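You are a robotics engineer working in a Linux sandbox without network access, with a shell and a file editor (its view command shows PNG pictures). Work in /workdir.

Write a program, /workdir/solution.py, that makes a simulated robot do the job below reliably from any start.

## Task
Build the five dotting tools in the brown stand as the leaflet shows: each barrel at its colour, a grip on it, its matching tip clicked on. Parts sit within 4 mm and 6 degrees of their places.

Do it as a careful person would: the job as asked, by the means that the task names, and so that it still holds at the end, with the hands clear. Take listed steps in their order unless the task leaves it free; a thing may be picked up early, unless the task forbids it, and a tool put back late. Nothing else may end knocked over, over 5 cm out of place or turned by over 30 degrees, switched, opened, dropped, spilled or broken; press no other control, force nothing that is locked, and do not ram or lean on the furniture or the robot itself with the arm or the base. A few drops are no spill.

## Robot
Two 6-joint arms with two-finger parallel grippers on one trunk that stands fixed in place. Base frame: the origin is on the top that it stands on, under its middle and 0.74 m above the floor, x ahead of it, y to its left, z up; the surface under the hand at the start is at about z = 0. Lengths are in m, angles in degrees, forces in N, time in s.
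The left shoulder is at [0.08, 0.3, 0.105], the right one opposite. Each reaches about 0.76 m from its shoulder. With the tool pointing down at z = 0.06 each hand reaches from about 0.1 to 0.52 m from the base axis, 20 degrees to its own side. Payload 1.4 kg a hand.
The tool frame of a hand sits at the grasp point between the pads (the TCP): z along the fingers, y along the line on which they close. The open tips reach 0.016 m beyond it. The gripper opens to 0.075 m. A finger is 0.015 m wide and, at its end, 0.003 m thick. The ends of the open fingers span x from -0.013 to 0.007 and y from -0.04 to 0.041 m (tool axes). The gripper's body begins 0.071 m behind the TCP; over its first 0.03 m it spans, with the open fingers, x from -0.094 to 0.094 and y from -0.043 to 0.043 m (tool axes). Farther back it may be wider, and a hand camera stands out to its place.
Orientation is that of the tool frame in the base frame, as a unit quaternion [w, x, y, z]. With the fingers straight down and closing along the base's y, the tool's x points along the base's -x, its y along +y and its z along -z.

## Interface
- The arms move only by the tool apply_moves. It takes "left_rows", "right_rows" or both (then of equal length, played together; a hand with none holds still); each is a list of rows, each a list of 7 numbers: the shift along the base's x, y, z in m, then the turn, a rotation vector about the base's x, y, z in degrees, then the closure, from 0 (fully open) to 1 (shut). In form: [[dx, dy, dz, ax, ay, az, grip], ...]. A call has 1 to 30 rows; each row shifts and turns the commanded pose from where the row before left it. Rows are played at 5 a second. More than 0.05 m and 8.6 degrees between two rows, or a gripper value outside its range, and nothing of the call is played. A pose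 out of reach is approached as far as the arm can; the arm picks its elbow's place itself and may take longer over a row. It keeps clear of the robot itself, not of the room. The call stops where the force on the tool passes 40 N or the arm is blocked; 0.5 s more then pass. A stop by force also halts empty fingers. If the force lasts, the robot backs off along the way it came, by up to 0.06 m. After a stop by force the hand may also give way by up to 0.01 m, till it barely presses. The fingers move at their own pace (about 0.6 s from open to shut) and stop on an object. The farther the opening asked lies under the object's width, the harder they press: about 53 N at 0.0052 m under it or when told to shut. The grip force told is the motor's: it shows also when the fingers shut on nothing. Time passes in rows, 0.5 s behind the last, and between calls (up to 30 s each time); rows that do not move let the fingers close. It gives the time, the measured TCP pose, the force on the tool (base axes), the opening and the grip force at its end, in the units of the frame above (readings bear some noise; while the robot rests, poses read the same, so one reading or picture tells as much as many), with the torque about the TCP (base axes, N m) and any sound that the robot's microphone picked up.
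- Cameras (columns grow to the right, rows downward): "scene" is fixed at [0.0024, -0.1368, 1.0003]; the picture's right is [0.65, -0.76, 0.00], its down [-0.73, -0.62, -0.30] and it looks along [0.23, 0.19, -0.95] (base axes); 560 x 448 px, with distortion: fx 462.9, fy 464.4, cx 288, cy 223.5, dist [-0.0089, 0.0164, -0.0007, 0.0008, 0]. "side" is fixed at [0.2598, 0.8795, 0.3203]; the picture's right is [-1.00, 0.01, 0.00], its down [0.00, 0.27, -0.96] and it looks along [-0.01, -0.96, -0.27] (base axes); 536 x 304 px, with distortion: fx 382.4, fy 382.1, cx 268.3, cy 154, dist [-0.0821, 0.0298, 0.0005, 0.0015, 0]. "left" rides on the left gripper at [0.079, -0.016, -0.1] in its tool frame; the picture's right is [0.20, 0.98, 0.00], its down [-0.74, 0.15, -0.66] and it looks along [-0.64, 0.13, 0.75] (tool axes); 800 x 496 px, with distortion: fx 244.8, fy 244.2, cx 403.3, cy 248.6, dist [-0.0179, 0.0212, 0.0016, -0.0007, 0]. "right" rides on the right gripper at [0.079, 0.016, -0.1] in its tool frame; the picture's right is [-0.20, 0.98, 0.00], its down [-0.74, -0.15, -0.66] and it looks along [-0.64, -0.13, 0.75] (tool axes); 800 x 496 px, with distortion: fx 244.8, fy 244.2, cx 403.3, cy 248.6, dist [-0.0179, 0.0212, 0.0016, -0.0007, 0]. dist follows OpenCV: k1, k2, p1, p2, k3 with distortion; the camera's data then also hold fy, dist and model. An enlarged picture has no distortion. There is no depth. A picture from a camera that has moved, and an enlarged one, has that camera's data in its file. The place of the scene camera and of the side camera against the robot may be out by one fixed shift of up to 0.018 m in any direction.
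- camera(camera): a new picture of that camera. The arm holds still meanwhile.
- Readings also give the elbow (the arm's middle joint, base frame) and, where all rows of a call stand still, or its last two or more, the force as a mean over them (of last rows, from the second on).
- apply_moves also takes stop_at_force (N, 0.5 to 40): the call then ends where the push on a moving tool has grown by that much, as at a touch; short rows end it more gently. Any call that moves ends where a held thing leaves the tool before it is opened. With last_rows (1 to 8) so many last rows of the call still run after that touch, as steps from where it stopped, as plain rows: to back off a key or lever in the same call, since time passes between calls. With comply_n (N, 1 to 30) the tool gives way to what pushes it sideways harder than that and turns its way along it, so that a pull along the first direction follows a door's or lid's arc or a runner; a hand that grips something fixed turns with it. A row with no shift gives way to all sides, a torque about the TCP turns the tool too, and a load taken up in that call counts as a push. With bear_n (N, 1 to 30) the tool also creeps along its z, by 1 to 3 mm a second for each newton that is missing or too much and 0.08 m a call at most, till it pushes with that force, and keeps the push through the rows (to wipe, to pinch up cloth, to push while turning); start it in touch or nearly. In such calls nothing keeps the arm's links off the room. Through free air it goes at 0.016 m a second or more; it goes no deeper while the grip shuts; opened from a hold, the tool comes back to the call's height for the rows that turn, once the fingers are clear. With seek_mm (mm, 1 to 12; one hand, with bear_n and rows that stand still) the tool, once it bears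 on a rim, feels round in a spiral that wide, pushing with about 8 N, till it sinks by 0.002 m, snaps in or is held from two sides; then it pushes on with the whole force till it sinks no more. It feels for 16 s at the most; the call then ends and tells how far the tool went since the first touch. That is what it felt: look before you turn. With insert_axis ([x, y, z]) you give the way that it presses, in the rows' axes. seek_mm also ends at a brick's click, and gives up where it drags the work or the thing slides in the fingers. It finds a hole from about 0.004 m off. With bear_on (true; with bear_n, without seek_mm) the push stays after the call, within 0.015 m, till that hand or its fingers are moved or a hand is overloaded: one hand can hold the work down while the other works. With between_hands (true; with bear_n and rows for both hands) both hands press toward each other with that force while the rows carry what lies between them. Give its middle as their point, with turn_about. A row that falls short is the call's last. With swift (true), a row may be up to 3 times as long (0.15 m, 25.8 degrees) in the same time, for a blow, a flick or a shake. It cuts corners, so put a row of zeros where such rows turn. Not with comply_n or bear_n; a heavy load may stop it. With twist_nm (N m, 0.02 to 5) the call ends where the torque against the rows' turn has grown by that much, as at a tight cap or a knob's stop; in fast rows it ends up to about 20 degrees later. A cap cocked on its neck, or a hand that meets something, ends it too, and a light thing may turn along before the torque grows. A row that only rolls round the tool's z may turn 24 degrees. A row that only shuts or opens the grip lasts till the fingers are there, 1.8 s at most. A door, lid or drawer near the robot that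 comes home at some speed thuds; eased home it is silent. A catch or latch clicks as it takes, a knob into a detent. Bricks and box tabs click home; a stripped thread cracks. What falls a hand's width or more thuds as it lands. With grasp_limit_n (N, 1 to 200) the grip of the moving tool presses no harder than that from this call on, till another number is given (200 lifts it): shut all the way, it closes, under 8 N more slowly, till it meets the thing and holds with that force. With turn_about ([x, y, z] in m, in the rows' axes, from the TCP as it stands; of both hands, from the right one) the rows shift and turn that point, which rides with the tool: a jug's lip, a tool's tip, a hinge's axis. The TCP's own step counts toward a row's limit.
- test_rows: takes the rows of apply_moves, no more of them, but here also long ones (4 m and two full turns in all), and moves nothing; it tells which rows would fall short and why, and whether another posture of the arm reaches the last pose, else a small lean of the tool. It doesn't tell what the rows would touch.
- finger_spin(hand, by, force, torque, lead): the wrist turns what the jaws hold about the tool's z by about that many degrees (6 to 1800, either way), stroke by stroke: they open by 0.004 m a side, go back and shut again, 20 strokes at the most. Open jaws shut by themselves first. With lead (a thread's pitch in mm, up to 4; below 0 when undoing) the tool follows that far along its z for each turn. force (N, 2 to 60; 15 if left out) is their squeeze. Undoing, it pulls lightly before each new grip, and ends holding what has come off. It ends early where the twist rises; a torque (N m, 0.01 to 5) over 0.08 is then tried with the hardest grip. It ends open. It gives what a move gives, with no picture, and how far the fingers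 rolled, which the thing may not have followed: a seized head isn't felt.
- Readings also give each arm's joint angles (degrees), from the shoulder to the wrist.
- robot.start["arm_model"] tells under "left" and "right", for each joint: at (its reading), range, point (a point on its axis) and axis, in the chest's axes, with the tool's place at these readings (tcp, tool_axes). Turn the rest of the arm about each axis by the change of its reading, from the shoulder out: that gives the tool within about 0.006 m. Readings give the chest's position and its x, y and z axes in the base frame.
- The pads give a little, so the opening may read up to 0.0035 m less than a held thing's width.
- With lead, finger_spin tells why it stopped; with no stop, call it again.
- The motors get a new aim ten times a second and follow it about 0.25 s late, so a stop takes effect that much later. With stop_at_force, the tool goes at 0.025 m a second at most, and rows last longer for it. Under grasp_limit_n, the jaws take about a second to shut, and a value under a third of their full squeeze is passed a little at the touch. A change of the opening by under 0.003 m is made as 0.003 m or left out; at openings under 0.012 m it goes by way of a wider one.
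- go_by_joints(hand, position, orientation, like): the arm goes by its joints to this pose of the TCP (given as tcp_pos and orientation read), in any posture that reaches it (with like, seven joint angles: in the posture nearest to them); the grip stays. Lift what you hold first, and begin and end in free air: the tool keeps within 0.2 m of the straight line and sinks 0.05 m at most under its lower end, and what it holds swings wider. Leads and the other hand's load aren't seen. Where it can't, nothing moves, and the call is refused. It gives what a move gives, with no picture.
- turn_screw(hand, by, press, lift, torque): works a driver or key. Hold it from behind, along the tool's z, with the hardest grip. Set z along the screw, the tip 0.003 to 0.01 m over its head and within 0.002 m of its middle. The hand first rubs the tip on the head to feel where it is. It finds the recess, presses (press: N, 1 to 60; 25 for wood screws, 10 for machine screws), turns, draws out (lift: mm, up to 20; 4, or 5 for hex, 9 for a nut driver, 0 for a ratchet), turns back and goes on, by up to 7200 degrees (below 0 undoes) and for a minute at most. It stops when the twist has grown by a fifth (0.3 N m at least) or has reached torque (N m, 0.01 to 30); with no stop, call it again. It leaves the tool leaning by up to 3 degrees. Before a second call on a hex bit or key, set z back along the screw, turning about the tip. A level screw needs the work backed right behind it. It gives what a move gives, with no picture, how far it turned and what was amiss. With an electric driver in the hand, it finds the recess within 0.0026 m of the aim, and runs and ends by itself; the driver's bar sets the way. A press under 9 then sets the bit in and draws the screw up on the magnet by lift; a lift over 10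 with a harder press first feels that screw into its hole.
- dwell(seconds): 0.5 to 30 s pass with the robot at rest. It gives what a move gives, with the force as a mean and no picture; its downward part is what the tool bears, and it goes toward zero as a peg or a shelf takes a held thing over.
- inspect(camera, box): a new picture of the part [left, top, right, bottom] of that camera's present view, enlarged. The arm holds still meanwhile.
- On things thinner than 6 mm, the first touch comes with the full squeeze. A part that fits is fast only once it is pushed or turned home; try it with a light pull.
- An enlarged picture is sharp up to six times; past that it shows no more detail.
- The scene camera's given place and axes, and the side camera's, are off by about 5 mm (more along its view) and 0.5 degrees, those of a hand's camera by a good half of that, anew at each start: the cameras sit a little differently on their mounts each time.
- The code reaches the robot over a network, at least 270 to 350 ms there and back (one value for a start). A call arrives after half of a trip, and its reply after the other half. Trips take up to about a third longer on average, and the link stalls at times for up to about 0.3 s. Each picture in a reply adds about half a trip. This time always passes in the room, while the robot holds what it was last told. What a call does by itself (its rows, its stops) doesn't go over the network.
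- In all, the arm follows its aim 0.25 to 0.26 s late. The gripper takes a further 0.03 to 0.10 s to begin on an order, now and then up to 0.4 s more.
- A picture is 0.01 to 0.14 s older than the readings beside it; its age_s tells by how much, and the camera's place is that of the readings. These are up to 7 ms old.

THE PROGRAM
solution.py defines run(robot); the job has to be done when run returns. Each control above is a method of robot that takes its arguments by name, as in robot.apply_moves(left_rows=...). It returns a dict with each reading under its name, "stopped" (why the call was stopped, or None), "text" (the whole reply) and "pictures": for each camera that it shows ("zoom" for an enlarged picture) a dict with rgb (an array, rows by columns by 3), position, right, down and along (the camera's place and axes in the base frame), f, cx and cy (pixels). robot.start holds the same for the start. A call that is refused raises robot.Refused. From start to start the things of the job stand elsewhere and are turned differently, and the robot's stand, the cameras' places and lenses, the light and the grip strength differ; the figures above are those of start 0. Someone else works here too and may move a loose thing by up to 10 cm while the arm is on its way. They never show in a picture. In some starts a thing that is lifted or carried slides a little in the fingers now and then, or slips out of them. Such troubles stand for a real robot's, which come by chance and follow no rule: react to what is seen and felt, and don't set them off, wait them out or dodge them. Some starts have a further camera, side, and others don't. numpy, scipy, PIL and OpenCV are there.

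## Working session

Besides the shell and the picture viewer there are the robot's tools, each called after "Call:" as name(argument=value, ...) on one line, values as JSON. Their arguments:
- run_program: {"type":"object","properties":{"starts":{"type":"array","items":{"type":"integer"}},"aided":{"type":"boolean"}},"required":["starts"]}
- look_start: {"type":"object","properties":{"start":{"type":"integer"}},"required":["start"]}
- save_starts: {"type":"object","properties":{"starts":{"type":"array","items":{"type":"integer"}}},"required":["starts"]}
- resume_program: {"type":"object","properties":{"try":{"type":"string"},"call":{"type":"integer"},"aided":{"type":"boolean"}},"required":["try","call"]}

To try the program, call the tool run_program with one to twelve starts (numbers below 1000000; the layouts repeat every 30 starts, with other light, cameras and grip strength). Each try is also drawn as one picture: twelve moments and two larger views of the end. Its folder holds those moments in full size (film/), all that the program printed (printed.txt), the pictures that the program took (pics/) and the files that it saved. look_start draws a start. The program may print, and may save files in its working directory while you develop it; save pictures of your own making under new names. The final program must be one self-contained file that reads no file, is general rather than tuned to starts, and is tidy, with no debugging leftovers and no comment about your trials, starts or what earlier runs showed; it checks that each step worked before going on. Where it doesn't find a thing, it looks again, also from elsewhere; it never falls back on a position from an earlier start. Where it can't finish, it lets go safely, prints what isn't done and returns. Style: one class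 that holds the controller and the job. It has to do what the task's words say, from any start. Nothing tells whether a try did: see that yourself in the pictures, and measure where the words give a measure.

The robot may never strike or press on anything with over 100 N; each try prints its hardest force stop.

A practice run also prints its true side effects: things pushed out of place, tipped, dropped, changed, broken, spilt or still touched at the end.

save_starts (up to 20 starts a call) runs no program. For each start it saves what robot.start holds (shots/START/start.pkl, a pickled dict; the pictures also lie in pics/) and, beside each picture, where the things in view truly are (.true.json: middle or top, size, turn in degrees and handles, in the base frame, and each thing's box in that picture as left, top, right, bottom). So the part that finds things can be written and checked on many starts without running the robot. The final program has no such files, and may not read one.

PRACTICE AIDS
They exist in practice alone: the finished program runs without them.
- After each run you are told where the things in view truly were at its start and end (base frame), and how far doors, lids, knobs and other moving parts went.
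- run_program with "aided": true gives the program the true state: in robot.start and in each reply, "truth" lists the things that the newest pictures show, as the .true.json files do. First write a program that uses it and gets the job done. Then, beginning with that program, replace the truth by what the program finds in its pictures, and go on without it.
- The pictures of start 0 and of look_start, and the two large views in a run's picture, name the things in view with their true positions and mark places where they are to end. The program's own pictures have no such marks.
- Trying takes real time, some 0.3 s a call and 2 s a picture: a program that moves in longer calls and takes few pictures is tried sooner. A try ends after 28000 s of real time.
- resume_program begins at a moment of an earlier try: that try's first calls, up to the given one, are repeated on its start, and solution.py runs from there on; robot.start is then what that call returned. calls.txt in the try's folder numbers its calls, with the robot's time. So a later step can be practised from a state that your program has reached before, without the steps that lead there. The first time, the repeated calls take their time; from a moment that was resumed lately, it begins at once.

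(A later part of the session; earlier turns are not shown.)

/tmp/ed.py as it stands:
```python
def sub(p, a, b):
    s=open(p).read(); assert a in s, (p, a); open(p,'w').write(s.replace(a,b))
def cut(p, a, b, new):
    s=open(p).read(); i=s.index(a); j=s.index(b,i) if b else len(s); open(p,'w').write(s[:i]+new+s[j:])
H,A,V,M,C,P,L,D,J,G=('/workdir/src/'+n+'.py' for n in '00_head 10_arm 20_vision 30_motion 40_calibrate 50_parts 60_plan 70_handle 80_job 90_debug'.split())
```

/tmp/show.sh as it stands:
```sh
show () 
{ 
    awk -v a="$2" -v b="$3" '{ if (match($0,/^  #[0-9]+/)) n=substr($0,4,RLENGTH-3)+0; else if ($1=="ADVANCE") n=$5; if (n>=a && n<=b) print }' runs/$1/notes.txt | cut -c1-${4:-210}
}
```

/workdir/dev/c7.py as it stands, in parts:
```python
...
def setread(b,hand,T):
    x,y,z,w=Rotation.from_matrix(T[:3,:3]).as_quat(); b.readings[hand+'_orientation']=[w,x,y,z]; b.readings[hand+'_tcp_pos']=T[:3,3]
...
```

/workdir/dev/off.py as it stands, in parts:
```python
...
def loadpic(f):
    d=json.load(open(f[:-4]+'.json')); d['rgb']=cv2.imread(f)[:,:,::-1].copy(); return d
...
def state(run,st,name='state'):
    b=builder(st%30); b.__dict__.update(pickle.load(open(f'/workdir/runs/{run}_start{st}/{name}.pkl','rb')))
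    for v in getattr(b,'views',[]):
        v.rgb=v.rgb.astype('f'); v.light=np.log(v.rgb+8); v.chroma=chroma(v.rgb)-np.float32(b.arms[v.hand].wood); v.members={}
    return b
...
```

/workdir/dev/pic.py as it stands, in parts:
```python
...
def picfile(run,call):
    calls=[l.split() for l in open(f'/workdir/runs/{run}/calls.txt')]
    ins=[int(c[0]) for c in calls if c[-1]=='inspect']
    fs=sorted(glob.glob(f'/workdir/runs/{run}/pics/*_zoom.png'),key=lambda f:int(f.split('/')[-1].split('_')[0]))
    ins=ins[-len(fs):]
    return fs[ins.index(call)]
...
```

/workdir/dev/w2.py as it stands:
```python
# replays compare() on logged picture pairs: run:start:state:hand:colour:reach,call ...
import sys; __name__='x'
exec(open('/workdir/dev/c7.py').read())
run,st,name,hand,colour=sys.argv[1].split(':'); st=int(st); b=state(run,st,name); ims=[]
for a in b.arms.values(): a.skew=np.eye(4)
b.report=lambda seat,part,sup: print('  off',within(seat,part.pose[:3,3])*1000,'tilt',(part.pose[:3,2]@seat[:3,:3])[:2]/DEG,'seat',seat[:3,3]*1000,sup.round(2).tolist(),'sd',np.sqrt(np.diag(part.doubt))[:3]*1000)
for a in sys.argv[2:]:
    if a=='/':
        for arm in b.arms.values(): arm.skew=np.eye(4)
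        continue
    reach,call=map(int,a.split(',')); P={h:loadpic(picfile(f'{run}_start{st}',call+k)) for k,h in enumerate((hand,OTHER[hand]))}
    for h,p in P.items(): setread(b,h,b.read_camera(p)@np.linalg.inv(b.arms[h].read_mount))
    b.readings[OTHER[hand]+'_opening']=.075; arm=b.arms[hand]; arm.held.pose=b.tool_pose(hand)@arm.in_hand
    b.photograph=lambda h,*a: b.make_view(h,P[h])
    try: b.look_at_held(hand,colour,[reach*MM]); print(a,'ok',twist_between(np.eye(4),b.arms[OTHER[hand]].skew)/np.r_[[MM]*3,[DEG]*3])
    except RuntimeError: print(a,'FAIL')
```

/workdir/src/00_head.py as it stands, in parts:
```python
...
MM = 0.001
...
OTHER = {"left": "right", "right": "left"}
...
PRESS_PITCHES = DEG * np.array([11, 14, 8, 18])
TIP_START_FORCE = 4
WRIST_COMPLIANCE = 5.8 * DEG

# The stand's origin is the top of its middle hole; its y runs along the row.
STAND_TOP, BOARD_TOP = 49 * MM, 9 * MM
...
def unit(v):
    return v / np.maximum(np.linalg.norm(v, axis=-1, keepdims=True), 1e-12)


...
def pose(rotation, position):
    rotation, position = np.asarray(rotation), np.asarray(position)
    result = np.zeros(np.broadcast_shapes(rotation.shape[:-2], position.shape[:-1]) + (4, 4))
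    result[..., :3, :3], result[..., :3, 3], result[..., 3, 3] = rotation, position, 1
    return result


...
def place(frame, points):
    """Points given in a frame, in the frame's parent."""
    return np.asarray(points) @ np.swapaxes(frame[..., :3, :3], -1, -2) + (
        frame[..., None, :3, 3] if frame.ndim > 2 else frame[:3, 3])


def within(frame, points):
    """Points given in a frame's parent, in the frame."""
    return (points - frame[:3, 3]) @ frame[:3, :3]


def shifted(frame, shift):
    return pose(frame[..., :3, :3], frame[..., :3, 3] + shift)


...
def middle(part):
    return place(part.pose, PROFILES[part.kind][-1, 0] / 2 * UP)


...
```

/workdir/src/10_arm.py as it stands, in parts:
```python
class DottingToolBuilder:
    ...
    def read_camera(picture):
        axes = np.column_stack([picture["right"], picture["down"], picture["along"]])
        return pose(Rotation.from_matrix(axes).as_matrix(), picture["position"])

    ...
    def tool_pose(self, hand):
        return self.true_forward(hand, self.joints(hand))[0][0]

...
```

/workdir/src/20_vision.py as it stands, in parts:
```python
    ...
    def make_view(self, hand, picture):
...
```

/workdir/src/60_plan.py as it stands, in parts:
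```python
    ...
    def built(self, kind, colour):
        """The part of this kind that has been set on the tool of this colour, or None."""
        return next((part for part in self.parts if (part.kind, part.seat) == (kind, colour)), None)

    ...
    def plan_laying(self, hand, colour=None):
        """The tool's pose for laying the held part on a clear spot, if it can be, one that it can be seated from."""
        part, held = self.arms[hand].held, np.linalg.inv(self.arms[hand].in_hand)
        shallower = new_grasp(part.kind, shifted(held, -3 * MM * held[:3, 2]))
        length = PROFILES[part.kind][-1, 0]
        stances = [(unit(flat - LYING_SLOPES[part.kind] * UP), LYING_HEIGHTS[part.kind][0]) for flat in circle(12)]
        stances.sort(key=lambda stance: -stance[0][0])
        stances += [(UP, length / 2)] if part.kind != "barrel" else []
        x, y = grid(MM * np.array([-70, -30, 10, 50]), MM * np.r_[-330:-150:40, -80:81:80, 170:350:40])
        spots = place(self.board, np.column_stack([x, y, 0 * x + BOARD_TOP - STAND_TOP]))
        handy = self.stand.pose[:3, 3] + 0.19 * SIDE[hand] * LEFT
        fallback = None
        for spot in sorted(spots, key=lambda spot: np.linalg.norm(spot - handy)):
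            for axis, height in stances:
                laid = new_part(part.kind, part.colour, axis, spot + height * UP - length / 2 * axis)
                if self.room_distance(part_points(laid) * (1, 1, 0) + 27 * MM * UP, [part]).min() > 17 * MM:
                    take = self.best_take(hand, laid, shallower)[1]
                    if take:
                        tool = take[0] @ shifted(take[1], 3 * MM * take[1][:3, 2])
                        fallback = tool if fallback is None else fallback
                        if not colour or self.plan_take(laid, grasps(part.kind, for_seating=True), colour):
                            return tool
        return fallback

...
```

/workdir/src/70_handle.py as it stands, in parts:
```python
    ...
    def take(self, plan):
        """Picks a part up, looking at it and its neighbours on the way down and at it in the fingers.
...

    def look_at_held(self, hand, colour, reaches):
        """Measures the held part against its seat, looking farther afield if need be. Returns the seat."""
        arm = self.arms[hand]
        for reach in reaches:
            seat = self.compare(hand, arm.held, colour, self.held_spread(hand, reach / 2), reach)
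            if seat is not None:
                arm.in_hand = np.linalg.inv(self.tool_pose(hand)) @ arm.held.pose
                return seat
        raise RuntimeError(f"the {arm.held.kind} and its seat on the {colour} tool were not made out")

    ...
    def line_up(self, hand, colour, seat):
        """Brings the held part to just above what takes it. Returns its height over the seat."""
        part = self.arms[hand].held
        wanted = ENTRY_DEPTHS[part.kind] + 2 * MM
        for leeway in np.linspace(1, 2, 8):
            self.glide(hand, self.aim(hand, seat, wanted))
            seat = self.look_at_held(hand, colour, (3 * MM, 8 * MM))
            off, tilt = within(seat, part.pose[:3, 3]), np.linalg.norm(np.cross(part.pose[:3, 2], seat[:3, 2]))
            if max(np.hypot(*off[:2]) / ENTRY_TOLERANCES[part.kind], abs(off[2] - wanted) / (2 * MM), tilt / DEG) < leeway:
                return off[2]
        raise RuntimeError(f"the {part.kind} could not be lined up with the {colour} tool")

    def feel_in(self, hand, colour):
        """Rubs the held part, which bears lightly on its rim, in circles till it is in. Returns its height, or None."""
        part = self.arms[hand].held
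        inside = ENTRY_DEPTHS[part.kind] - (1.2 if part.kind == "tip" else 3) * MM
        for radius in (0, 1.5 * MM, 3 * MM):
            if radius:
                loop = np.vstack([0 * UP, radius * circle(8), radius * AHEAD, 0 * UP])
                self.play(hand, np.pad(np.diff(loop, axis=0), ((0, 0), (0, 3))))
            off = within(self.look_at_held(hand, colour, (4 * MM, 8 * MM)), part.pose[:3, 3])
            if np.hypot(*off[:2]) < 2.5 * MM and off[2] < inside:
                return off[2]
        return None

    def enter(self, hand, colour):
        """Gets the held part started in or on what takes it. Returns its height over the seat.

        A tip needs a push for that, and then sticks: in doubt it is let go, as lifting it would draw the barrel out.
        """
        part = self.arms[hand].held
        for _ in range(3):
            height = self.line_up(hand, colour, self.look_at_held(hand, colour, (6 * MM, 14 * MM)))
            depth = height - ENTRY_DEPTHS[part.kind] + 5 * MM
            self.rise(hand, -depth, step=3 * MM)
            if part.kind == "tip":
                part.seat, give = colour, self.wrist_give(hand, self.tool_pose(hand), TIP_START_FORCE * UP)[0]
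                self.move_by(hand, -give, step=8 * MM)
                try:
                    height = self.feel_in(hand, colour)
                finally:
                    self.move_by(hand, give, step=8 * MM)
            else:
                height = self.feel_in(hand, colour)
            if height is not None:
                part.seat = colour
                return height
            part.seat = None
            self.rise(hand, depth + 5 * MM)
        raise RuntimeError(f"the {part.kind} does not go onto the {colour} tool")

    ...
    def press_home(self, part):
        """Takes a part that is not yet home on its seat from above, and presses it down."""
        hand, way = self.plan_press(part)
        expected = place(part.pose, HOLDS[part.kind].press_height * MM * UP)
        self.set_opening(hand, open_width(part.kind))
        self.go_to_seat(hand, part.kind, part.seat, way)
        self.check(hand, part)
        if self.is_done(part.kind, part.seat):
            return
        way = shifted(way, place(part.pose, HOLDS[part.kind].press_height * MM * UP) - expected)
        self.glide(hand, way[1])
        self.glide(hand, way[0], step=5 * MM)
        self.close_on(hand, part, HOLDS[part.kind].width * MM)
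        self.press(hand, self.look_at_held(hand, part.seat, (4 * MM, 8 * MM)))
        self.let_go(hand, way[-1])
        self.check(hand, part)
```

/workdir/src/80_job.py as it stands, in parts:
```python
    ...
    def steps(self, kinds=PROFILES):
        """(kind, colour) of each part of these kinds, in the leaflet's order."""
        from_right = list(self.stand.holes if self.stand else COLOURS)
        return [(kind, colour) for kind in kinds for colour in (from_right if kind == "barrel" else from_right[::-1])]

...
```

View /workdir/v/a.png

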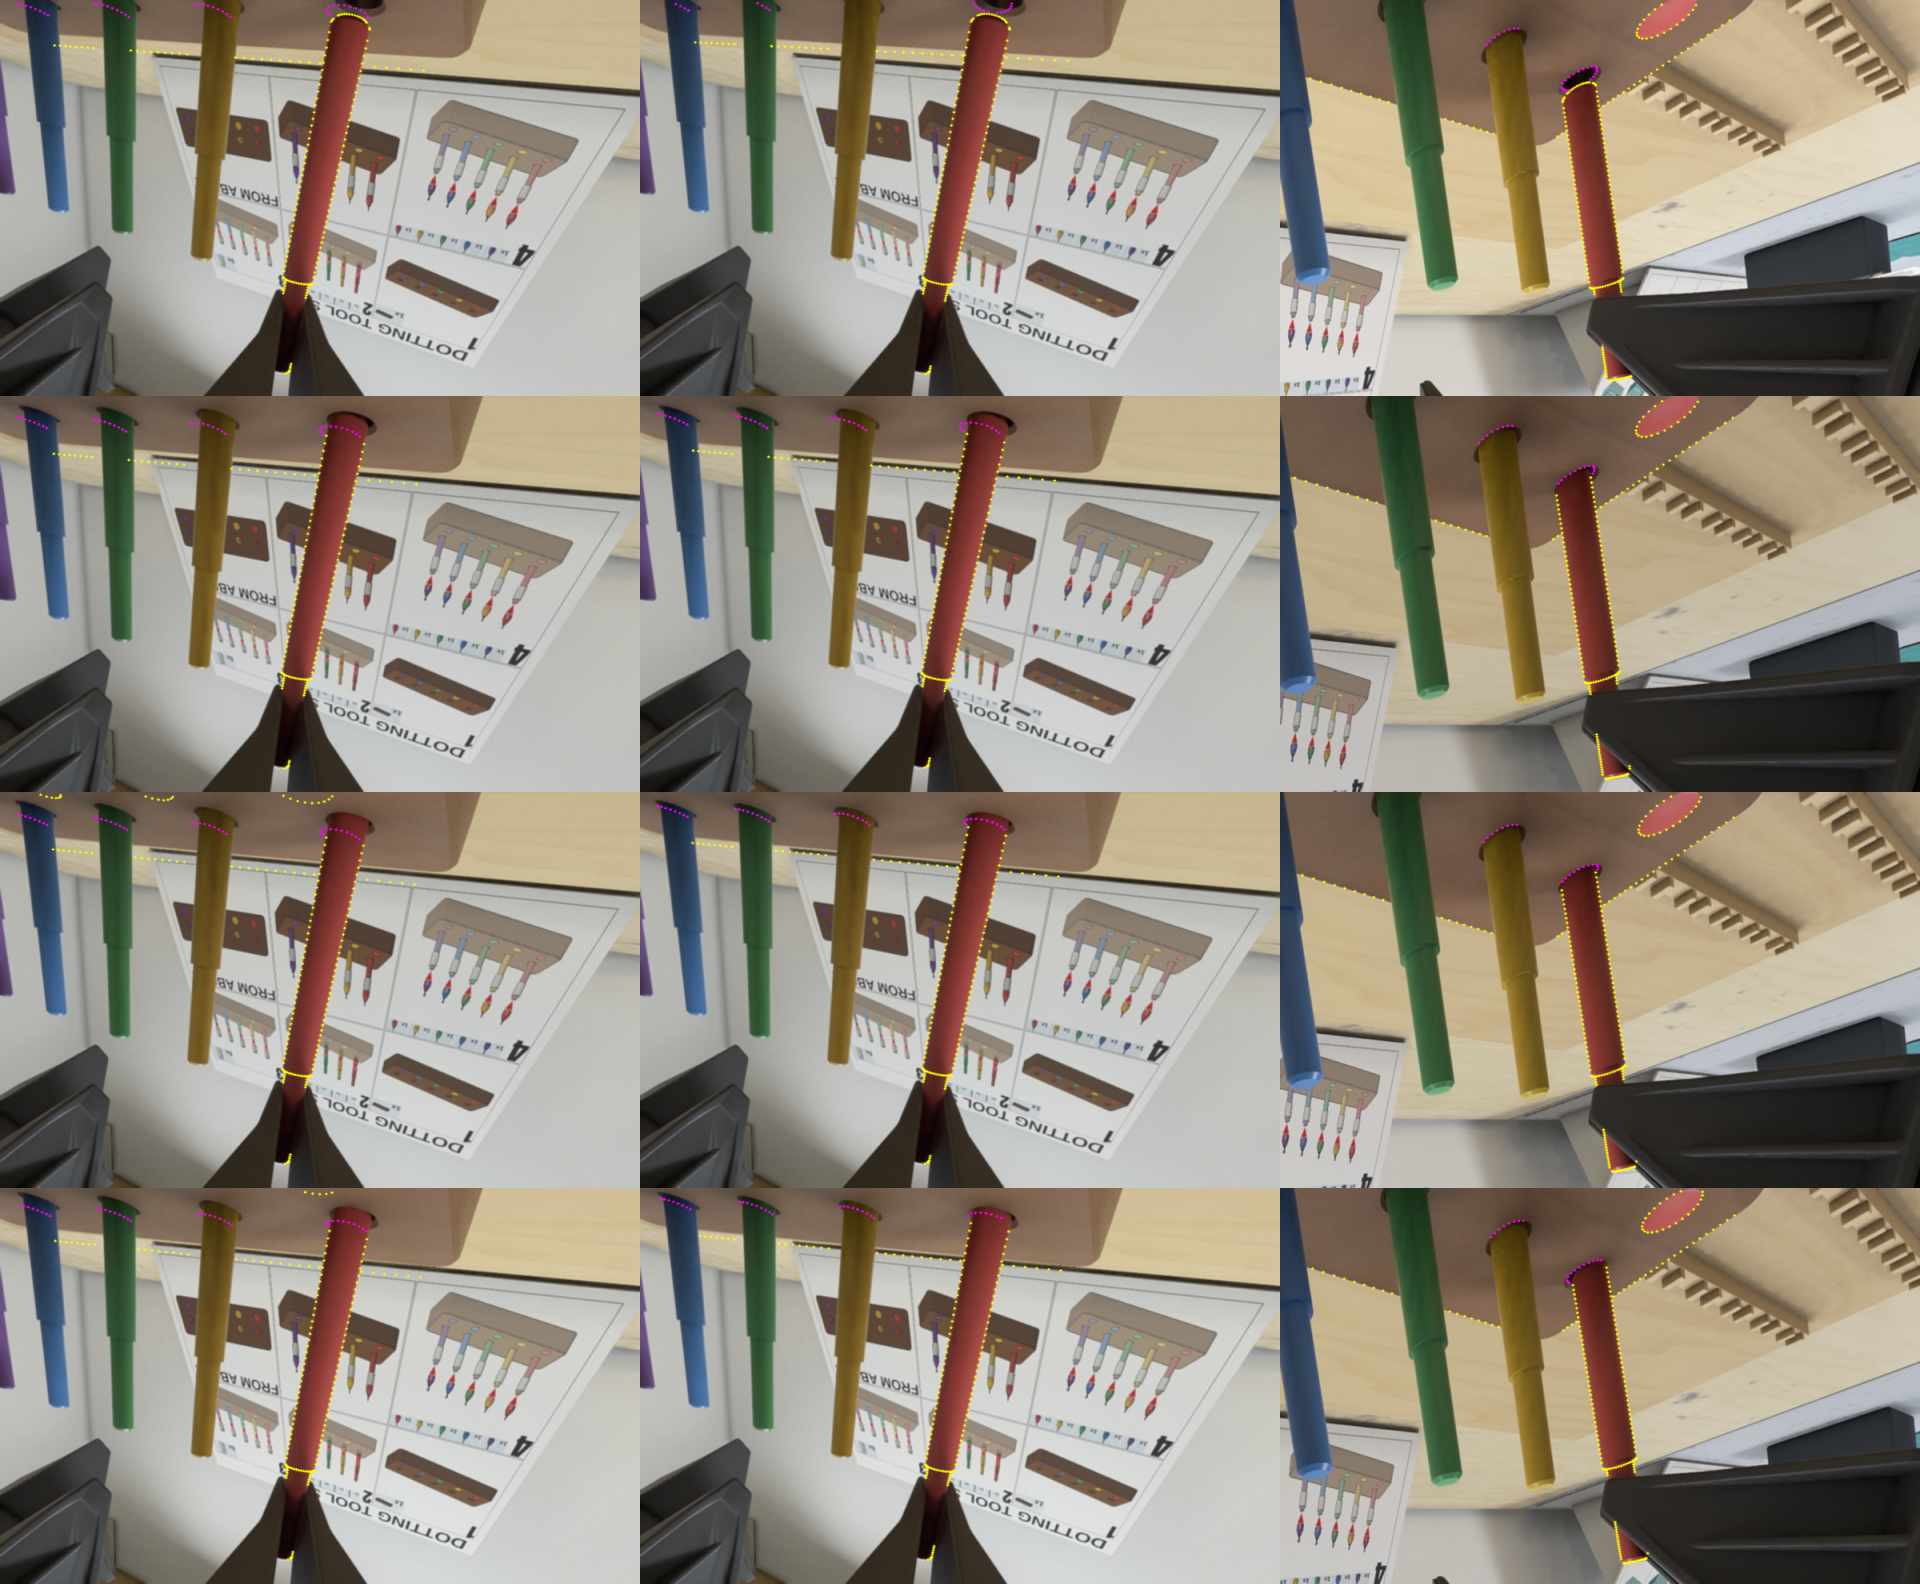

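```bash
cd /workdir && cat > dev/w8.py <<'E'
# replays all held-barrel looks of a run: w8.py run reach starts...
import sys,re; __name__='x'
exec(open('/workdir/dev/c7.py').read())
run,reach=sys.argv[1],float(sys.argv[2])*MM
for st in map(int,sys.argv[3:]):
    L=open(f'/workdir/runs/{run}_start{st}/notes.txt').read().split('\n')
    for i,l in enumerate(L):
        if not l.startswith('ADVANCE barrel'): continue
        colour,call=l.split()[2],l.split()[4]; b=state(run,st,'st'+call); hand=next((h for h,a in b.arms.items() if a.held),None)
        if not hand: continue
        out=[]; calls=[]
        for m in L[i+1:]:
            if m.startswith(('ADVANCE','SETBACK')) or ' g=0.7' in m: break
            if ' n=' in m and m.split()[2]!=hand[0] and calls: break
            f=re.match(r'\s+fit\d+ pics \[(\d+), ',m)
            if f: calls.append(int(f[1]))
        for a in b.arms.values(): a.skew=np.eye(4)
        b.report=lambda seat,part,sup: out.append('%.1f,%.1f,%.0f:%d'%(*within(seat,part.pose[:3,3])*1000,sup[0,1]*10))
        for n,c in enumerate(calls[:7]):
            P={h:loadpic(picfile(f'{run}_start{st}',c+k)) for k,h in enumerate((hand,OTHER[hand]))}
            for h,p in P.items(): setread(b,h,b.read_camera(p)@np.linalg.inv(b.arms[h].read_mount))
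            b.readings[OTHER[hand]+'_opening']=.075; arm=b.arms[hand]; arm.held.pose=b.tool_pose(hand)@arm.in_hand
            b.photograph=lambda h,*a: b.make_view(h,P[h])
            try: b.look_at_held(hand,colour,[max(reach,6*MM) if n==0 else reach])
            except RuntimeError: out[-1]+='!'
        e=unit((b.tool_pose(OTHER[hand])@b.arms[OTHER[hand]].mount)[:3,3]-place(b.stand.pose,b.stand.holes[colour]))
        print(st,colour[:2],call,hand[0],'el%d'%np.degrees(np.arcsin(e[2])),' '.join(out),flush=True)
E
(python3 dev/w8.py 027 3 48 50 51 53 54 55 56 57 59 > /tmp/r3.txt &  python3 dev/w8.py 027 7 48 50 51 53 54 55 56 57 59 > /tmp/r7.txt; wait); paste -d'\n' /tmp/r3.txt <(sed 's/^/      /' /tmp/r7.txt | awk '{$1=$2=$3=$4=$5="  ";print}')
```

```text
48 pu 54 l el29 -2.1,3.2,48:0 -0.2,0.1,33:9 -0.2,0.3,25:9
               -2.0,3.3,48:0 -0.2,0.1,33:9 -0.2,0.3,25:9
48 bl 80 l el25 -2.2,-0.6,48:0 -1.2,-0.1,33:9 0.1,0.0,32:9 0.2,0.7,24:8
               -2.2,-0.6,48:0 -1.2,-0.1,33:9 0.1,0.0,32:9 0.2,0.7,24:8
48 gr 107 l el21 -1.0,1.7,49:9 -0.5,1.1,33:9 0.6,-0.7,31:9 0.9,-1.3,29:8 -0.3,0.3,26:9
               -1.0,1.7,49:9 -0.5,1.1,33:9 0.6,-0.7,31:9 0.9,-1.3,29:8 -0.3,0.3,26:9
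48 ye 138 l el18 -1.2,0.7,49:10 -1.3,-0.4,32:9 0.1,-0.0,31:9 -0.0,0.5,26:9
               -1.2,0.7,49:10 -1.3,-0.4,32:9 0.1,-0.0,31:9 -0.0,0.5,26:9
48 re 165 l el31 -2.5,1.1,49:10 0.1,-1.1,33:9 -0.0,-0.7,31:9 0.2,0.0,25:9
               -2.5,1.1,49:10 0.1,-1.1,33:9 -0.0,-0.7,31:9 0.2,0.1,25:9
50 pu 56 l el36 0.6,3.3,47:0 -1.6,0.6,32:9 -1.3,-1.0,32:9 0.5,-0.1,31:9 0.7,-0.3,28:9 -0.2,0.7,28:9 -0.1,0.6,25:8
               0.6,3.3,47:0 -1.6,0.6,32:9 -1.3,-1.0,32:9 0.5,-0.1,31:9 0.7,-0.2,28:8 -0.1,0.7,28:9 -0.1,0.7,25:8
50 bl 95 l el31 -1.8,-2.3,47:9 -1.0,0.1,34:8 0.1,0.7,24:6
               -1.8,-2.3,47:9 -1.0,0.1,34:8 0.1,0.7,24:6
50 gr 120 l el30 0.1,-0.7,46:10 0.7,0.4,35:8 -0.6,1.1,31:8 -0.3,-0.6,32:8 -0.3,-0.6,25:6
               0.1,-0.7,46:10 0.7,0.5,35:8 -0.6,1.1,31:8 -0.3,-0.6,32:8 -0.3,-0.6,25:6
50 ye 151 l el25 1.0,-2.3,48:9 0.1,1.4,33:9 0.1,0.8,32:8 -0.1,-0.1,26:6
               1.0,-2.3,48:9 0.1,1.4,33:9 0.1,0.8,32:8 -0.1,-0.0,26:6
50 re 178 l el28 0.7,2.4,50:9 -2.4,-1.4,32:5 0.3,-1.5,31:5 0.4,-0.1,33:5 0.8,-0.0,28:4 0.7,0.1,25:3
               0.8,2.4,50:9 -2.4,-1.4,32:5 0.3,-1.5,31:5 0.4,-0.1,33:5 0.8,0.0,28:4 0.6,0.1,25:3
51 pu 56 l el29 -1.2,3.0,46:0 0.3,-0.6,34:9 -0.4,-0.8,31:9 0.6,-0.5,28:9 0.2,0.1,24:9
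               -1.2,3.0,46:0 0.4,-0.5,34:9 -0.4,-0.8,31:9 0.6,-0.5,28:9 0.2,0.1,24:9
51 bl 88 l el24 -0.8,1.9,47:0 -1.6,-1.1,34:10 -0.5,-0.1,31:9 -0.4,-0.1,25:9
               -0.8,2.0,47:0 -1.7,-1.3,34:10 -0.5,-0.1,31:8 -0.4,-0.1,25:9
51 gr 115 l el31 -0.0,1.3,48:10 -0.7,0.5,33:8 -0.2,-0.1,25:8
               -0.0,1.3,48:10 -0.7,0.4,33:8 -0.2,-0.1,25:8
51 ye 140 l el21 0.3,2.1,50:10 0.1,-0.9,33:9 0.1,-0.5,24:9
               0.3,2.2,50:10 0.1,-0.9,33:9 0.1,-0.5,24:9
51 re 165 l el26 -0.9,2.2,50:0 -1.8,-1.1,32:9 0.1,-0.7,32:9 0.7,-0.2,28:6 0.4,-0.1,25:5
               -0.8,2.3,50:0 -1.9,-1.2,32:9 0.0,-0.8,32:9 0.7,-0.2,28:6 0.4,-0.1,25:5
53 pu 54 l el35 -1.1,-0.5,47:0 0.3,-0.4,32:10 -0.2,0.3,24:9
               -1.1,-0.5,47:0 0.3,-0.4,32:10 -0.1,0.3,24:9
53 bl 94 l el30 -0.0,2.5,50:10 -0.6,-0.9,31:9 0.4,-1.6,29:9 -0.1,-0.2,26:9
               0.0,2.5,50:10 -0.6,-0.9,31:9 0.3,-1.6,29:9 -0.1,-0.2,26:9
53 gr 122 l el26 -2.0,1.2,49:9 0.0,-1.1,32:9 0.0,-1.1,32:9 0.1,0.2,24:9
               -1.9,1.2,49:9 0.0,-1.1,32:9 0.0,-1.1,32:9 0.1,0.3,24:9
53 ye 150 l el23 -1.4,2.4,51:10 -0.7,-1.9,34:10 -0.1,-1.1,32:9 0.8,-1.2,29:9 -0.5,0.3,25:9
               -1.4,2.4,51:10 -0.7,-1.9,34:10 -0.1,-1.1,32:9 0.8,-1.2,29:9 -0.5,0.3,25:9
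53 re 181 l el20 -0.6,3.4,52:0 -0.8,-1.5,33:9 -1.1,-5.8,33:7 -2.0,-8.1,37:8 -2.4,-9.8,35:7 -0.2,-11.3,30:4 -1.0,-11.5,30:5
               -0.6,3.4,52:0 -0.8,-1.5,33:9 -1.1,-5.8,33:7 -2.0,-8.1,37:8 -2.4,-9.8,35:7 -0.3,-11.4,30:5 -0.9,-11.4,30:5
53 re 251 l el20 0.1,0.7,50:0 -0.4,-0.2,31:0 -0.2,-1.0,34:1 0.0,1.4,32:0 -0.6,-1.1,33:0 0.2,-3.1,33:0 -1.0,-7.1,35:0
               0.1,0.7,50:0 -0.9,-2.1,31:10 -0.6,-2.2,35:10 -0.8,-1.7,33:10 -1.1,-3.1,33:10 -0.6,-5.7,34:9 -1.4,-8.4,36:9
53 re 321 l el20 -1.5,-4.3,50:9 -2.3,-3.0,33:9 -0.7,-3.7,34:10 -1.5,-7.0,36:9 -1.5,-6.2,33:9 -0.9,-4.3,29:3 1.0,-4.4,29:3
               -1.5,-4.5,50:9 -2.3,-3.0,33:9 -0.7,-3.7,34:10 -1.5,-7.0,36:9 -1.5,-6.2,33:9 -1.4,-6.3,30:9 0.5,-6.6,30:9
54 pu 55 l el31 0.8,4.3,48:9 -1.1,-1.4,32:9 -0.2,-0.5,32:9 0.3,-0.5,28:9 -0.1,-0.0,25:9
               0.8,4.3,48:9 -1.1,-1.4,32:9 -0.2,-0.5,32:9 0.3,-0.5,28:9 -0.1,-0.0,25:9
54 bl 87 l el26 -3.0,1.5,48:10 0.7,-1.8,34:9 0.6,-0.4,31:9 1.1,-0.4,28:9 0.2,0.5,25:9
               -3.0,1.5,48:10 0.7,-1.9,34:9 0.6,-0.4,31:9 1.1,-0.4,28:9 0.2,0.5,25:9
54 gr 118 l el22 -3.7,2.0,47:10 -1.3,-1.2,33:9 0.6,-1.0,31:9 0.3,-0.1,24:9
               -3.7,2.0,47:10 -1.3,-1.2,33:9 0.6,-1.0,31:9 0.3,-0.1,24:9
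54 ye 146 l el26 -0.1,-1.5,49:10 0.4,0.7,33:9 1.0,-0.1,28:8 -0.3,-0.1,26:6
               -0.1,-1.5,49:10 0.4,0.7,33:9 1.0,-0.1,28:8 -0.3,0.0,26:6
54 re 174 l el22 -0.2,0.3,50:10 0.1,-0.6,33:10 0.1,-0.3,25:9
               -0.3,0.3,50:10 0.1,-0.6,33:10 0.1,-0.2,25:9
55 pu 54 l el29 0.1,2.5,48:0 -0.4,-0.1,33:9 -0.0,-0.7,28:9 -0.4,0.2,26:9
               0.1,2.5,48:0 -0.4,-0.1,33:9 -0.0,-0.7,28:9 -0.4,0.2,26:9
55 bl 82 l el25 1.0,0.8,48:10 -0.8,-0.6,33:9 0.2,-1.0,28:9 -0.3,0.5,27:9
               1.0,0.8,48:10 -0.8,-0.6,33:9 0.2,-1.0,28:9 -0.3,0.5,27:9
55 gr 109 l el21 -0.7,1.0,48:10 -0.3,-0.8,33:9 0.2,-0.3,27:9 0.4,-0.0,25:9
               -0.7,1.0,48:10 -0.3,-0.8,33:9 0.2,-0.3,27:9 0.4,0.0,25:9
55 ye 136 l el19 0.6,-0.1,49:10 -0.7,-2.2,33:10 -0.2,-0.1,31:10 -0.4,-0.1,25:9
               0.7,-0.1,49:10 -0.7,-2.2,33:10 -0.2,-0.1,31:10 -0.4,-0.1,25:9
55 re 163 l el16 1.1,1.7,52:10 0.4,-0.7,33:10 0.5,-0.7,28:9 -0.3,0.2,26:10
               1.1,1.8,52:10 0.4,-0.7,33:10 0.5,-0.7,28:9 -0.3,0.2,26:10
56 pu 54 l el29 -0.1,1.8,47:0 0.2,0.3,34:9 -0.3,0.3,25:8
               -0.1,1.9,47:0 0.2,0.2,34:9 -0.3,0.3,25:8
56 bl 80 l el25 -0.4,2.0,48:0 -0.8,-0.7,33:8 0.1,-1.5,29:3 -0.1,-0.4,28:5 -0.4,0.4,25:9
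               -0.3,2.0,48:0 -0.8,-0.7,33:8 -0.7,-2.7,29:5 -0.2,-0.5,28:4 -0.4,0.4,25:9
56 gr 111 l el21 -1.0,1.5,48:10 -0.0,0.0,33:9 0.5,-0.9,29:5 -0.4,0.3,26:9
               -0.9,1.6,48:10 -0.0,0.0,33:9 0.2,-1.5,29:5 -0.4,0.3,26:9
56 ye 139 l el19 -0.3,2.3,48:0 -0.3,-1.0,34:9 1.2,-1.9,30:9 -0.3,-0.1,25:9
               -0.3,2.4,48:0 -0.4,-1.1,34:9 1.2,-1.9,30:9 -0.4,-0.1,25:9
56 re 167 l el31 0.3,-0.3,48:0 0.3,1.2,33:9 -0.1,-1.2,32:10 0.4,-0.4,32:9 0.8,-0.6,28:9 -0.1,0.1,26:10
               0.3,-0.2,48:0 0.3,1.3,33:9 -0.1,-1.4,32:10 0.4,-0.5,32:9 0.8,-0.7,28:8 0.0,-0.1,26:9
57 pu 55 l el29 -2.1,1.8,48:0 -0.3,-1.2,34:9 0.4,0.5,31:9 0.8,-0.2,28:8 0.3,0.6,24:8
               -2.1,1.8,48:0 -0.3,-1.2,34:9 0.4,0.5,31:9 0.8,-0.2,28:8 0.3,0.6,24:7
57 bl 87 l el26 0.0,1.9,51:0 -0.2,-0.4,31:9 0.1,-0.7,28:9 -0.4,0.4,24:7
               0.1,2.0,51:0 -0.2,-0.4,31:10 0.1,-0.7,28:9 -0.4,0.4,24:7
57 gr 115 l el25 0.9,2.6,47:0 2.3,0.5,32:9 -0.4,0.1,32:9 0.3,-0.6,28:8 -0.5,0.7,28:8 -0.9,0.8,28:8 -3.4,1.8,37:10
               1.0,2.7,47:0 2.3,0.6,32:9 -0.4,0.1,32:9 0.3,-0.6,28:8 -0.5,0.7,28:8 -0.9,0.8,28:8 -3.4,1.7,37:10
57 ye 163 l el21 1.4,3.7,50:9 -0.8,-0.5,32:9 0.0,-0.1,27:9 0.2,-0.2,25:8
               1.5,4.0,49:9 -0.8,-0.6,32:9 0.0,-0.1,27:9 0.2,-0.2,25:8
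57 re 191 l el28 1.0,4.1,52:9 0.3,-1.5,32:8 0.1,-1.0,31:8 0.5,-0.7,28:7 -0.4,0.0,26:7
               1.0,4.1,51:9 0.3,-1.5,32:8 0.1,-1.0,31:8 0.5,-0.7,28:7 -0.4,0.0,26:7
59 pu 54 l el29 -1.5,-0.1,48:0 -1.0,0.1,32:10 0.6,0.7,31:9 0.7,-0.1,28:9 0.2,0.7,26:8
               -1.5,-0.1,48:0 -1.0,0.1,32:10 0.6,0.7,31:9 0.7,-0.1,28:9 0.2,0.7,26:8
59 bl 86 l el18 0.7,-0.8,48:0 -1.1,1.3,32:9 0.1,-0.0,32:9 0.5,-0.9,28:7 0.2,-0.4,26:9
               0.7,-0.8,48:0 -1.1,1.2,33:9 0.1,-0.0,32:9 0.4,-0.9,28:7 0.2,-0.4,26:9
59 gr 117 l el30 -2.3,1.7,49:0 -0.3,-0.9,32:6 0.2,-0.6,28:10 -0.3,0.6,25:10
               -2.3,1.7,49:0 -0.3,-1.0,32:7 0.1,-0.6,28:10 -0.3,0.6,25:10
59 ye 146 l el33 0.3,-0.1,50:9 -1.0,0.1,31:9 -0.5,0.2,26:9
               0.3,-0.1,50:9 -1.0,0.1,31:9 -0.5,0.2,26:9
59 re 171 l el28 1.2,0.7,49:0 1.1,0.8,33:0 2.0,1.7,27:3 1.1,1.1,27:3 -0.8,1.4,28:3 -3.7,0.0,40:9 -2.3,-2.2,33:9
               1.3,0.8,49:0 0.2,-1.3,34:9 0.8,-1.2,29:9 0.9,0.5,27:3 -1.3,-0.0,29:9 -3.8,-0.1,40:9 -2.3,-2.2,33:9
59 re 232 l el28 -0.9,-2.0,49:0 -1.8,-3.9,34:9 0.8,-1.9,29:1 3.4,-1.9,28:1 -0.0,0.6,28:3 -2.2,0.4,38:0 -1.2,-0.7,32:0
               -1.0,-2.1,50:0 -1.8,-3.9,34:10 -0.5,-5.1,30:10 1.6,-6.1,30:9 -0.8,-1.3,29:9 -2.6,-0.6,39:9 -2.2,-3.3,33:9
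59 re 293 l el28 -0.4,-6.2,52:9 0.4,-0.2,32:10 0.5,0.3,27:10 0.2,0.3,24:9
               -0.4,-6.3,52:9 0.4,-0.2,32:10 0.5,0.3,27:10 0.2,0.3,24:9
```

```bash
cd /workdir && cat > /tmp/e2.py <<'E'
exec(open('/tmp/ed.py').read())
sub(D,'''    def look_at_held(self, hand, colour, reaches):
        """Measures the held part against its seat, looking farther afield if need be. Returns the seat."""
        arm = self.arms[hand]
        for reach in reaches:
''','''    def look_at_held(self, hand, colour, least_reach):
        """Measures the held part against its seat, looking farther afield if need be. Returns the seat."""
        arm = self.arms[hand]
        for reach in np.array([1, 2.3]) * (7 * MM if arm.held.kind == "barrel" else least_reach):
''')
sub(D,"colour, (3 * MM, 8 * MM))","colour, 3 * MM)")
sub(D,"colour, (4 * MM, 8 * MM))","colour, 4 * MM)")
sub(D,"colour, (6 * MM, 14 * MM))","colour, 6 * MM)")
sub(D,"part.seat, (4 * MM, 8 * MM))","part.seat, 4 * MM)")
E
python3 /tmp/e2.py; grep -n "look_at_held" src/*.py dev/w*.py | cut -c1-160; sed -i 's/\[reach\*MM\]/reach*MM/' dev/w2.py; sed -i 's/\[max(reach,6\*MM) if n==0 else reach\]/reach/' dev/w8.py
cat > /tmp/l1.py <<'E'
import sys; __name__='x'
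exec(open('/workdir/dev/c7.py').read())
b=state('027',53,'st321'); hand='left'; arm=b.arms[hand]
print('board',b.board[:3,3],'stand',b.stand.pose[:3,3],'in hand',np.linalg.inv(arm.in_hand).round(3))
for p in b.parts: print(p.colour,p.kind,p.seat,(middle(p)*1000).round())
t=time.time(); print(b.plan_laying(hand,'red'),time.time()-t)
E
python3 /tmp/l1.py; . /tmp/show.sh; show 027_start53 385 420 200 | grep -v fit
```

```text
src/70_handle.py:179:    def look_at_held(self, hand, colour, least_reach):
src/70_handle.py:215:            seat = self.look_at_held(hand, colour, 3 * MM)
src/70_handle.py:229:            off = within(self.look_at_held(hand, colour, 4 * MM), part.pose[:3, 3])
src/70_handle.py:241:            height = self.line_up(hand, colour, self.look_at_held(hand, colour, 6 * MM))
src/70_handle.py:325:        self.press(hand, self.look_at_held(hand, part.seat, 4 * MM))
dev/w2.py:15:    try: b.look_at_held(hand,colour,[reach*MM]); print(a,'ok',twist_between(np.eye(4),b.arms[OTHER[hand]].skew)/np.r_[[MM]*3,[DEG]*3])
dev/w8.py:24:            try: b.look_at_held(hand,colour,[max(reach,6*MM) if n==0 else reach])
board [0.26 0.11 0.05] stand [0.26 0.1  0.05] in hand [[ 0.29  0.   -0.96  0.01]
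 [ 0.   -1.   -0.   -0.  ]
 [-0.96 -0.   -0.29  0.09]
 [ 0.    0.    0.    1.  ]]
purple barrel purple [264.  10.  75.]
blue barrel blue [264.  56.  75.]
green barrel green [264. 102.  75.]
yellow barrel yellow [264. 148.  75.]
white grip None [ 291. -290.   15.]
green tip None [ 170. -254.   15.]
white grip None [ 297. -154.   24.]
purple tip None [ 176. -131.   15.]
white grip None [ 296. -112.   24.]
white grip None [ 296. -196.   24.]
white grip None [345. -55.  24.]
yellow tip None [198. -48.  15.]
blue tip None [ 232. -111.   21.]
red tip None [ 155. -185.   15.]
red barrel None [265. 195. 113.]
None 0.9970097541809082
  #385 t=534.9 l n=1 d=[-0.3  2.1 -2.8] w=[ 0.1 -0.   0. ] g=1.00  p [262.1 196.2 145.5] dr [-0.2 -0.   0.1] F [0.3, -1.3, 0.6] o 0.0075 49.7   
  >> off [ 0.6   1.5  31.53] tilt [0.25 0.14] seat [267.61 191.35  19.  ] [-0.33  0.39] sup [[0.81, 0.02], [0.87, 0.64]] sd [0.39 0.18 0.16]
  #388 t=538.3 l n=3 d=[-0.  -0.  -6.5] w=[ 0. -0.  0.] g=1.00  p [262.6 195.8 141. ] dr [ 0.1 -0.4 -0. ] F [0.3, -1.2, 0.2] o 0.0075 50.7   
  >> off [ 1.47 -0.7  28.67] tilt [-0.27  0.5 ] seat [267.82 192.9   17.17] [-0.09  0.13] sup [[0.86, 0.35], [0.89, 0.91]] sd [0.42 0.19 0.16]
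  #391 t=542.9 l n=10 d=[0. 0. 0.] w=[0. 0. 0.] g=1.00  p [262.3 194.9 141. ] dr [-0.  -0.2 -0. ] F [0.4, 0.0, -0.3] o 0.0075 50.2   
  >> off [ 1.76 -0.95 28.9 ] tilt [-0.41  0.4 ] seat [267.18 193.04  17.16] [0.03 0.08] sup [[0.8, 0.36], [0.82, 0.91]] sd [0.45 0.2  0.19]
  #394 t=547.5 l n=10 d=[0. 0. 0.] w=[0. 0. 0.] g=1.00  p [262.6 195.7 141.1] dr [-0.2  0.   0. ] F [0.5, -0.6, -0.8] o 0.0075 49.7   
  >> off [ 1.73 -1.3  28.85] tilt [-0.22  0.51] seat [268.27 193.02  16.91] [-0.04  0.12] sup [[0.87, 0.35], [0.89, 0.9]] sd [0.4  0.18 0.16]
  #397 t=550.5 l n=1 d=[-0.  -0.  11.5] w=[ 0. -0.  0.] g=1.00  p [261.3 195.6 150.6] dr [ 0.3  0.5 -0.2] F [-1.4, 1.5, 0.1] o 0.0075 49.8   
SETBACK 397 the barrel does not go onto the red tool
SETBACK 397 there is no room to lay the red barrel down
SETBACK 397 there is no room to lay the red barrel down
SETBACK 397 there is no room to lay the red barrel down
SETBACK 397 there is no room to lay the red barrel down
SETBACK 397 there is no room to lay the red barrel down
SETBACK 397 there is no room to lay the red barrel down
SETBACK 397 there is no room to lay the red barrel down
SETBACK 397 there is no room to lay the red barrel down
SETBACK 397 there is no room to lay the red barrel down
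SETBACK 397 there is no room to lay the red barrel down
SETBACK 397 there is no room to lay the red barrel down
SETBACK 397 there is no room to lay the red barrel down
SETBACK 397 there is no room to lay the red barrel down
SETBACK 397 there is no room to lay the red barrel down
SETBACK 397 there is no room to lay the red barrel down
SETBACK 397 there is no room to lay the red barrel down
SETBACK 397 there is no room to lay the red barrel down
SETBACK 397 there is no room to lay the red barrel down
  #398 t=566.8 l n=11 d=[  0.  -0. -55.] w=[ 0. -0.  0.] g=1.00 {'stop_at_force': 6} p [262.5 195.  141.1] dr [-0.2 -0.7 -0. ] F [0.6, 0.3, -2.1] o 0.0075 49.8 stopped in row 5 (left hand): the force 
  #399 t=568.1 l n=1 d=[0. 0. 0.] w=[0. 0. 0.] g=0.73  p [261.7 195.7 141. ] dr [0.5 0.5 0.1] F [-0.3, -0.3, -0.9] o 0.0206 0.1   
  #400 t=569.8 l n=4 d=[-0.1 -0.  54.7] w=[0. 0. 0.] g=0.73  p [261.  195.2 195.5] dr [-0.1 -0.2 -0.2] F [-0.6, 0.5, -2.3] o 0.0206 0.1   
  #401 t=572.4 l n=8 d=[ 70.5 135.5  27.9] w=[11.  41.7 30.3] g=0.73  p [331.2 332.6 222.8] dr [11.3 42.6 29.4] F [-0.9, -0.9, -3.0] o 0.0206 0.0   
  #402 t=575.3 r n=10 d=[  55.3 -250.8   62. ] w=[ -2.7  11.4 -29.6] g=0.00  p [ 333.1 -327.6  219.5] dr [ -2.7  12.  -29.4] F [-0.9, 1.8, -0.9] o 0.0751 0.0   
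END cpu 113.35236883 heights pub:-0.1 blb:-0.1 grb:0.0 yeb:-0.1
```

```bash
cd /workdir && cat > /tmp/e3.py <<'E'
exec(open('/tmp/ed.py').read())
sub(L,"shifted(held, -3 * MM * held[:3, 2]))","shifted(held, -LAYING_SPARE * held[:3, 2]))")
sub(L,"shifted(take[1], 3 * MM * take[1][:3, 2])","shifted(take[1], LAYING_SPARE * take[1][:3, 2])")
sub(H,"TIP_START_FORCE = 4\n","TIP_START_FORCE = 4\n# How much farther than the part that they lay down the fingers may reach.\nLAYING_SPARE = 5 * MM\n")
E
python3 /tmp/e3.py; python3 /tmp/l1.py | tail -5
cat > /tmp/l2.py <<'E'
import sys; __name__='x'
exec(open('/workdir/dev/c7.py').read())
for st in map(int,sys.argv[2:]):
  out=[]
  for f in sorted(glob.glob(f'/workdir/runs/{sys.argv[1]}_start{st}/st*.pkl'),key=lambda f:int(f.split('/st')[-1][:-4])):
    b=state(sys.argv[1],st,f.split('/')[-1][:-4]); hand=next((h for h,a in b.arms.items() if a.held),None)
    if not hand: continue
    p=b.arms[hand].held; t=time.time(); col=next(c for k,c in b.steps([p.kind]) if not b.built(k,c)); r=b.plan_laying(hand,col)
    out.append(f"{p.kind[0]}{hand[0]}:{'NONE' if r is None else (r[:3,3]*1000).round().astype(int)} {time.time()-t:.0f}s")
  print(st,' '.join(out),flush=True)
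E
(python3 /tmp/l2.py 027 48 50 51 > /tmp/a.txt & python3 /tmp/l2.py 027 54 56 59 > /tmp/b.txt; wait); cat /tmp/a.txt /tmp/b.txt
```

```text
red barrel None [265. 195. 113.]
[[ 0.   -1.   -0.    0.31]
 [-0.96 -0.   -0.29  0.35]
 [ 0.29  0.   -0.96  0.02]
 [ 0.    0.    0.    1.  ]] 0.5405902862548828
48 bl:NONE 1s bl:[ 302 -144   22] 2s bl:[193 213  22] 1s bl:[193 211  22] 1s bl:[313 251  21] 1s gr:[ 270 -165   35] 0s gr:[ 271 -165   36] 0s gr:[ 270 -165   35] 0s gr:[ 270 -204   35] 0s gr:[ 269 -205   34] 0s tr:[ 279 -205   26] 0s tr:[ 279 -205   26] 0s tr:[ 274 -202   26] 0s tr:[ 277 -165   25] 1s tr:[ 267 -202   27] 0s tr:[ 273 -162   26] 1s
50 bl:[243 220  22] 1s bl:[243 221  22] 1s bl:[244 310  21] 1s bl:[244 310  22] 1s bl:[364 349  23] 0s gr:[278 -66  35] 0s gr:[ 319 -105   35] 0s gr:[319 -65  34] 0s gr:[319 -65  35] 0s gr:[319 -65  35] 0s tr:[316 -65  25] 0s tr:[324 -66  26] 0s tr:[325 -64  27] 0s tl:[364 321  28] 0s tr:[324 -64  26] 0s
51 bl:[295 -77  21] 1s bl:[296 -77  21] 1s bl:[244 310  22] 1s bl:[244 311  23] 1s bl:[364 351  22] 0s gr:[319 -65  34] 0s gr:[319 -65  34] 0s gr:[320 -65  35] 0s gr:[ 320 -103   35] 0s gr:[320 -64  35] 0s tr:[ 317 -103   27] 0s tr:[326 -65  26] 0s tr:[ 324 -104   26] 0s tr:[326 -65  26] 0s tr:[317 -65  26] 0s
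54 bl:[243 221  23] 1s bl:[292 -62  22] 1s bl:[243 310  21] 1s bl:[243 309  21] 1s bl:[363 351  22] 1s gr:[317 -67  34] 0s gr:[319 -65  34] 0s gr:[ 321 -105   35] 0s gr:[ 321 -104   34] 0s gr:[ 319 -105   36] 0s tr:[ 326 -106   26] 0s tr:[320 -63  24] 0s tr:[326 -66  26] 0s tr:[ 317 -108   25] 0s tr:[ 325 -104   24] 0s
56 bl:[ 292 -161   23] 2s bl:[ 292 -161   23] 2s bl:[245 212  22] 1s bl:[245 212  23] 1s bl:[364 251  22] 1s gr:[ 319 -202   36] 0s gr:[ 319 -202   36] 0s gr:[ 319 -202   35] 0s gr:[ 320 -202   36] 0s gr:[ 319 -202   35] 0s tr:[ 326 -207   26] 0s tr:[ 326 -201   28] 0s tr:[ 325 -201   26] 0s tr:[ 318 -204   26] 0s tr:[ 327 -205   26] 0s
59 bl:[ 240 -110   22] 1s bl:[ 241 -110   22] 1s bl:[316 277  22] 1s bl:[195 263  22] 1s bl:[315 304  22] 0s bl:[315 303  25] 0s bl:[317 304  26] 1s gr:[ 270 -113   35] 0s gr:[ 270 -114   35] 0s gr:[ 270 -113   35] 0s gr:[ 270 -153   35] 0s gr:[ 267 -157   37] 0s tr:[ 271 -157   27] 1s tr:[ 274 -153   28] 0s tr:[ 276 -155   26] 0s tr:[ 267 -152   26] 0s tr:[ 275 -153   26] 1s
```

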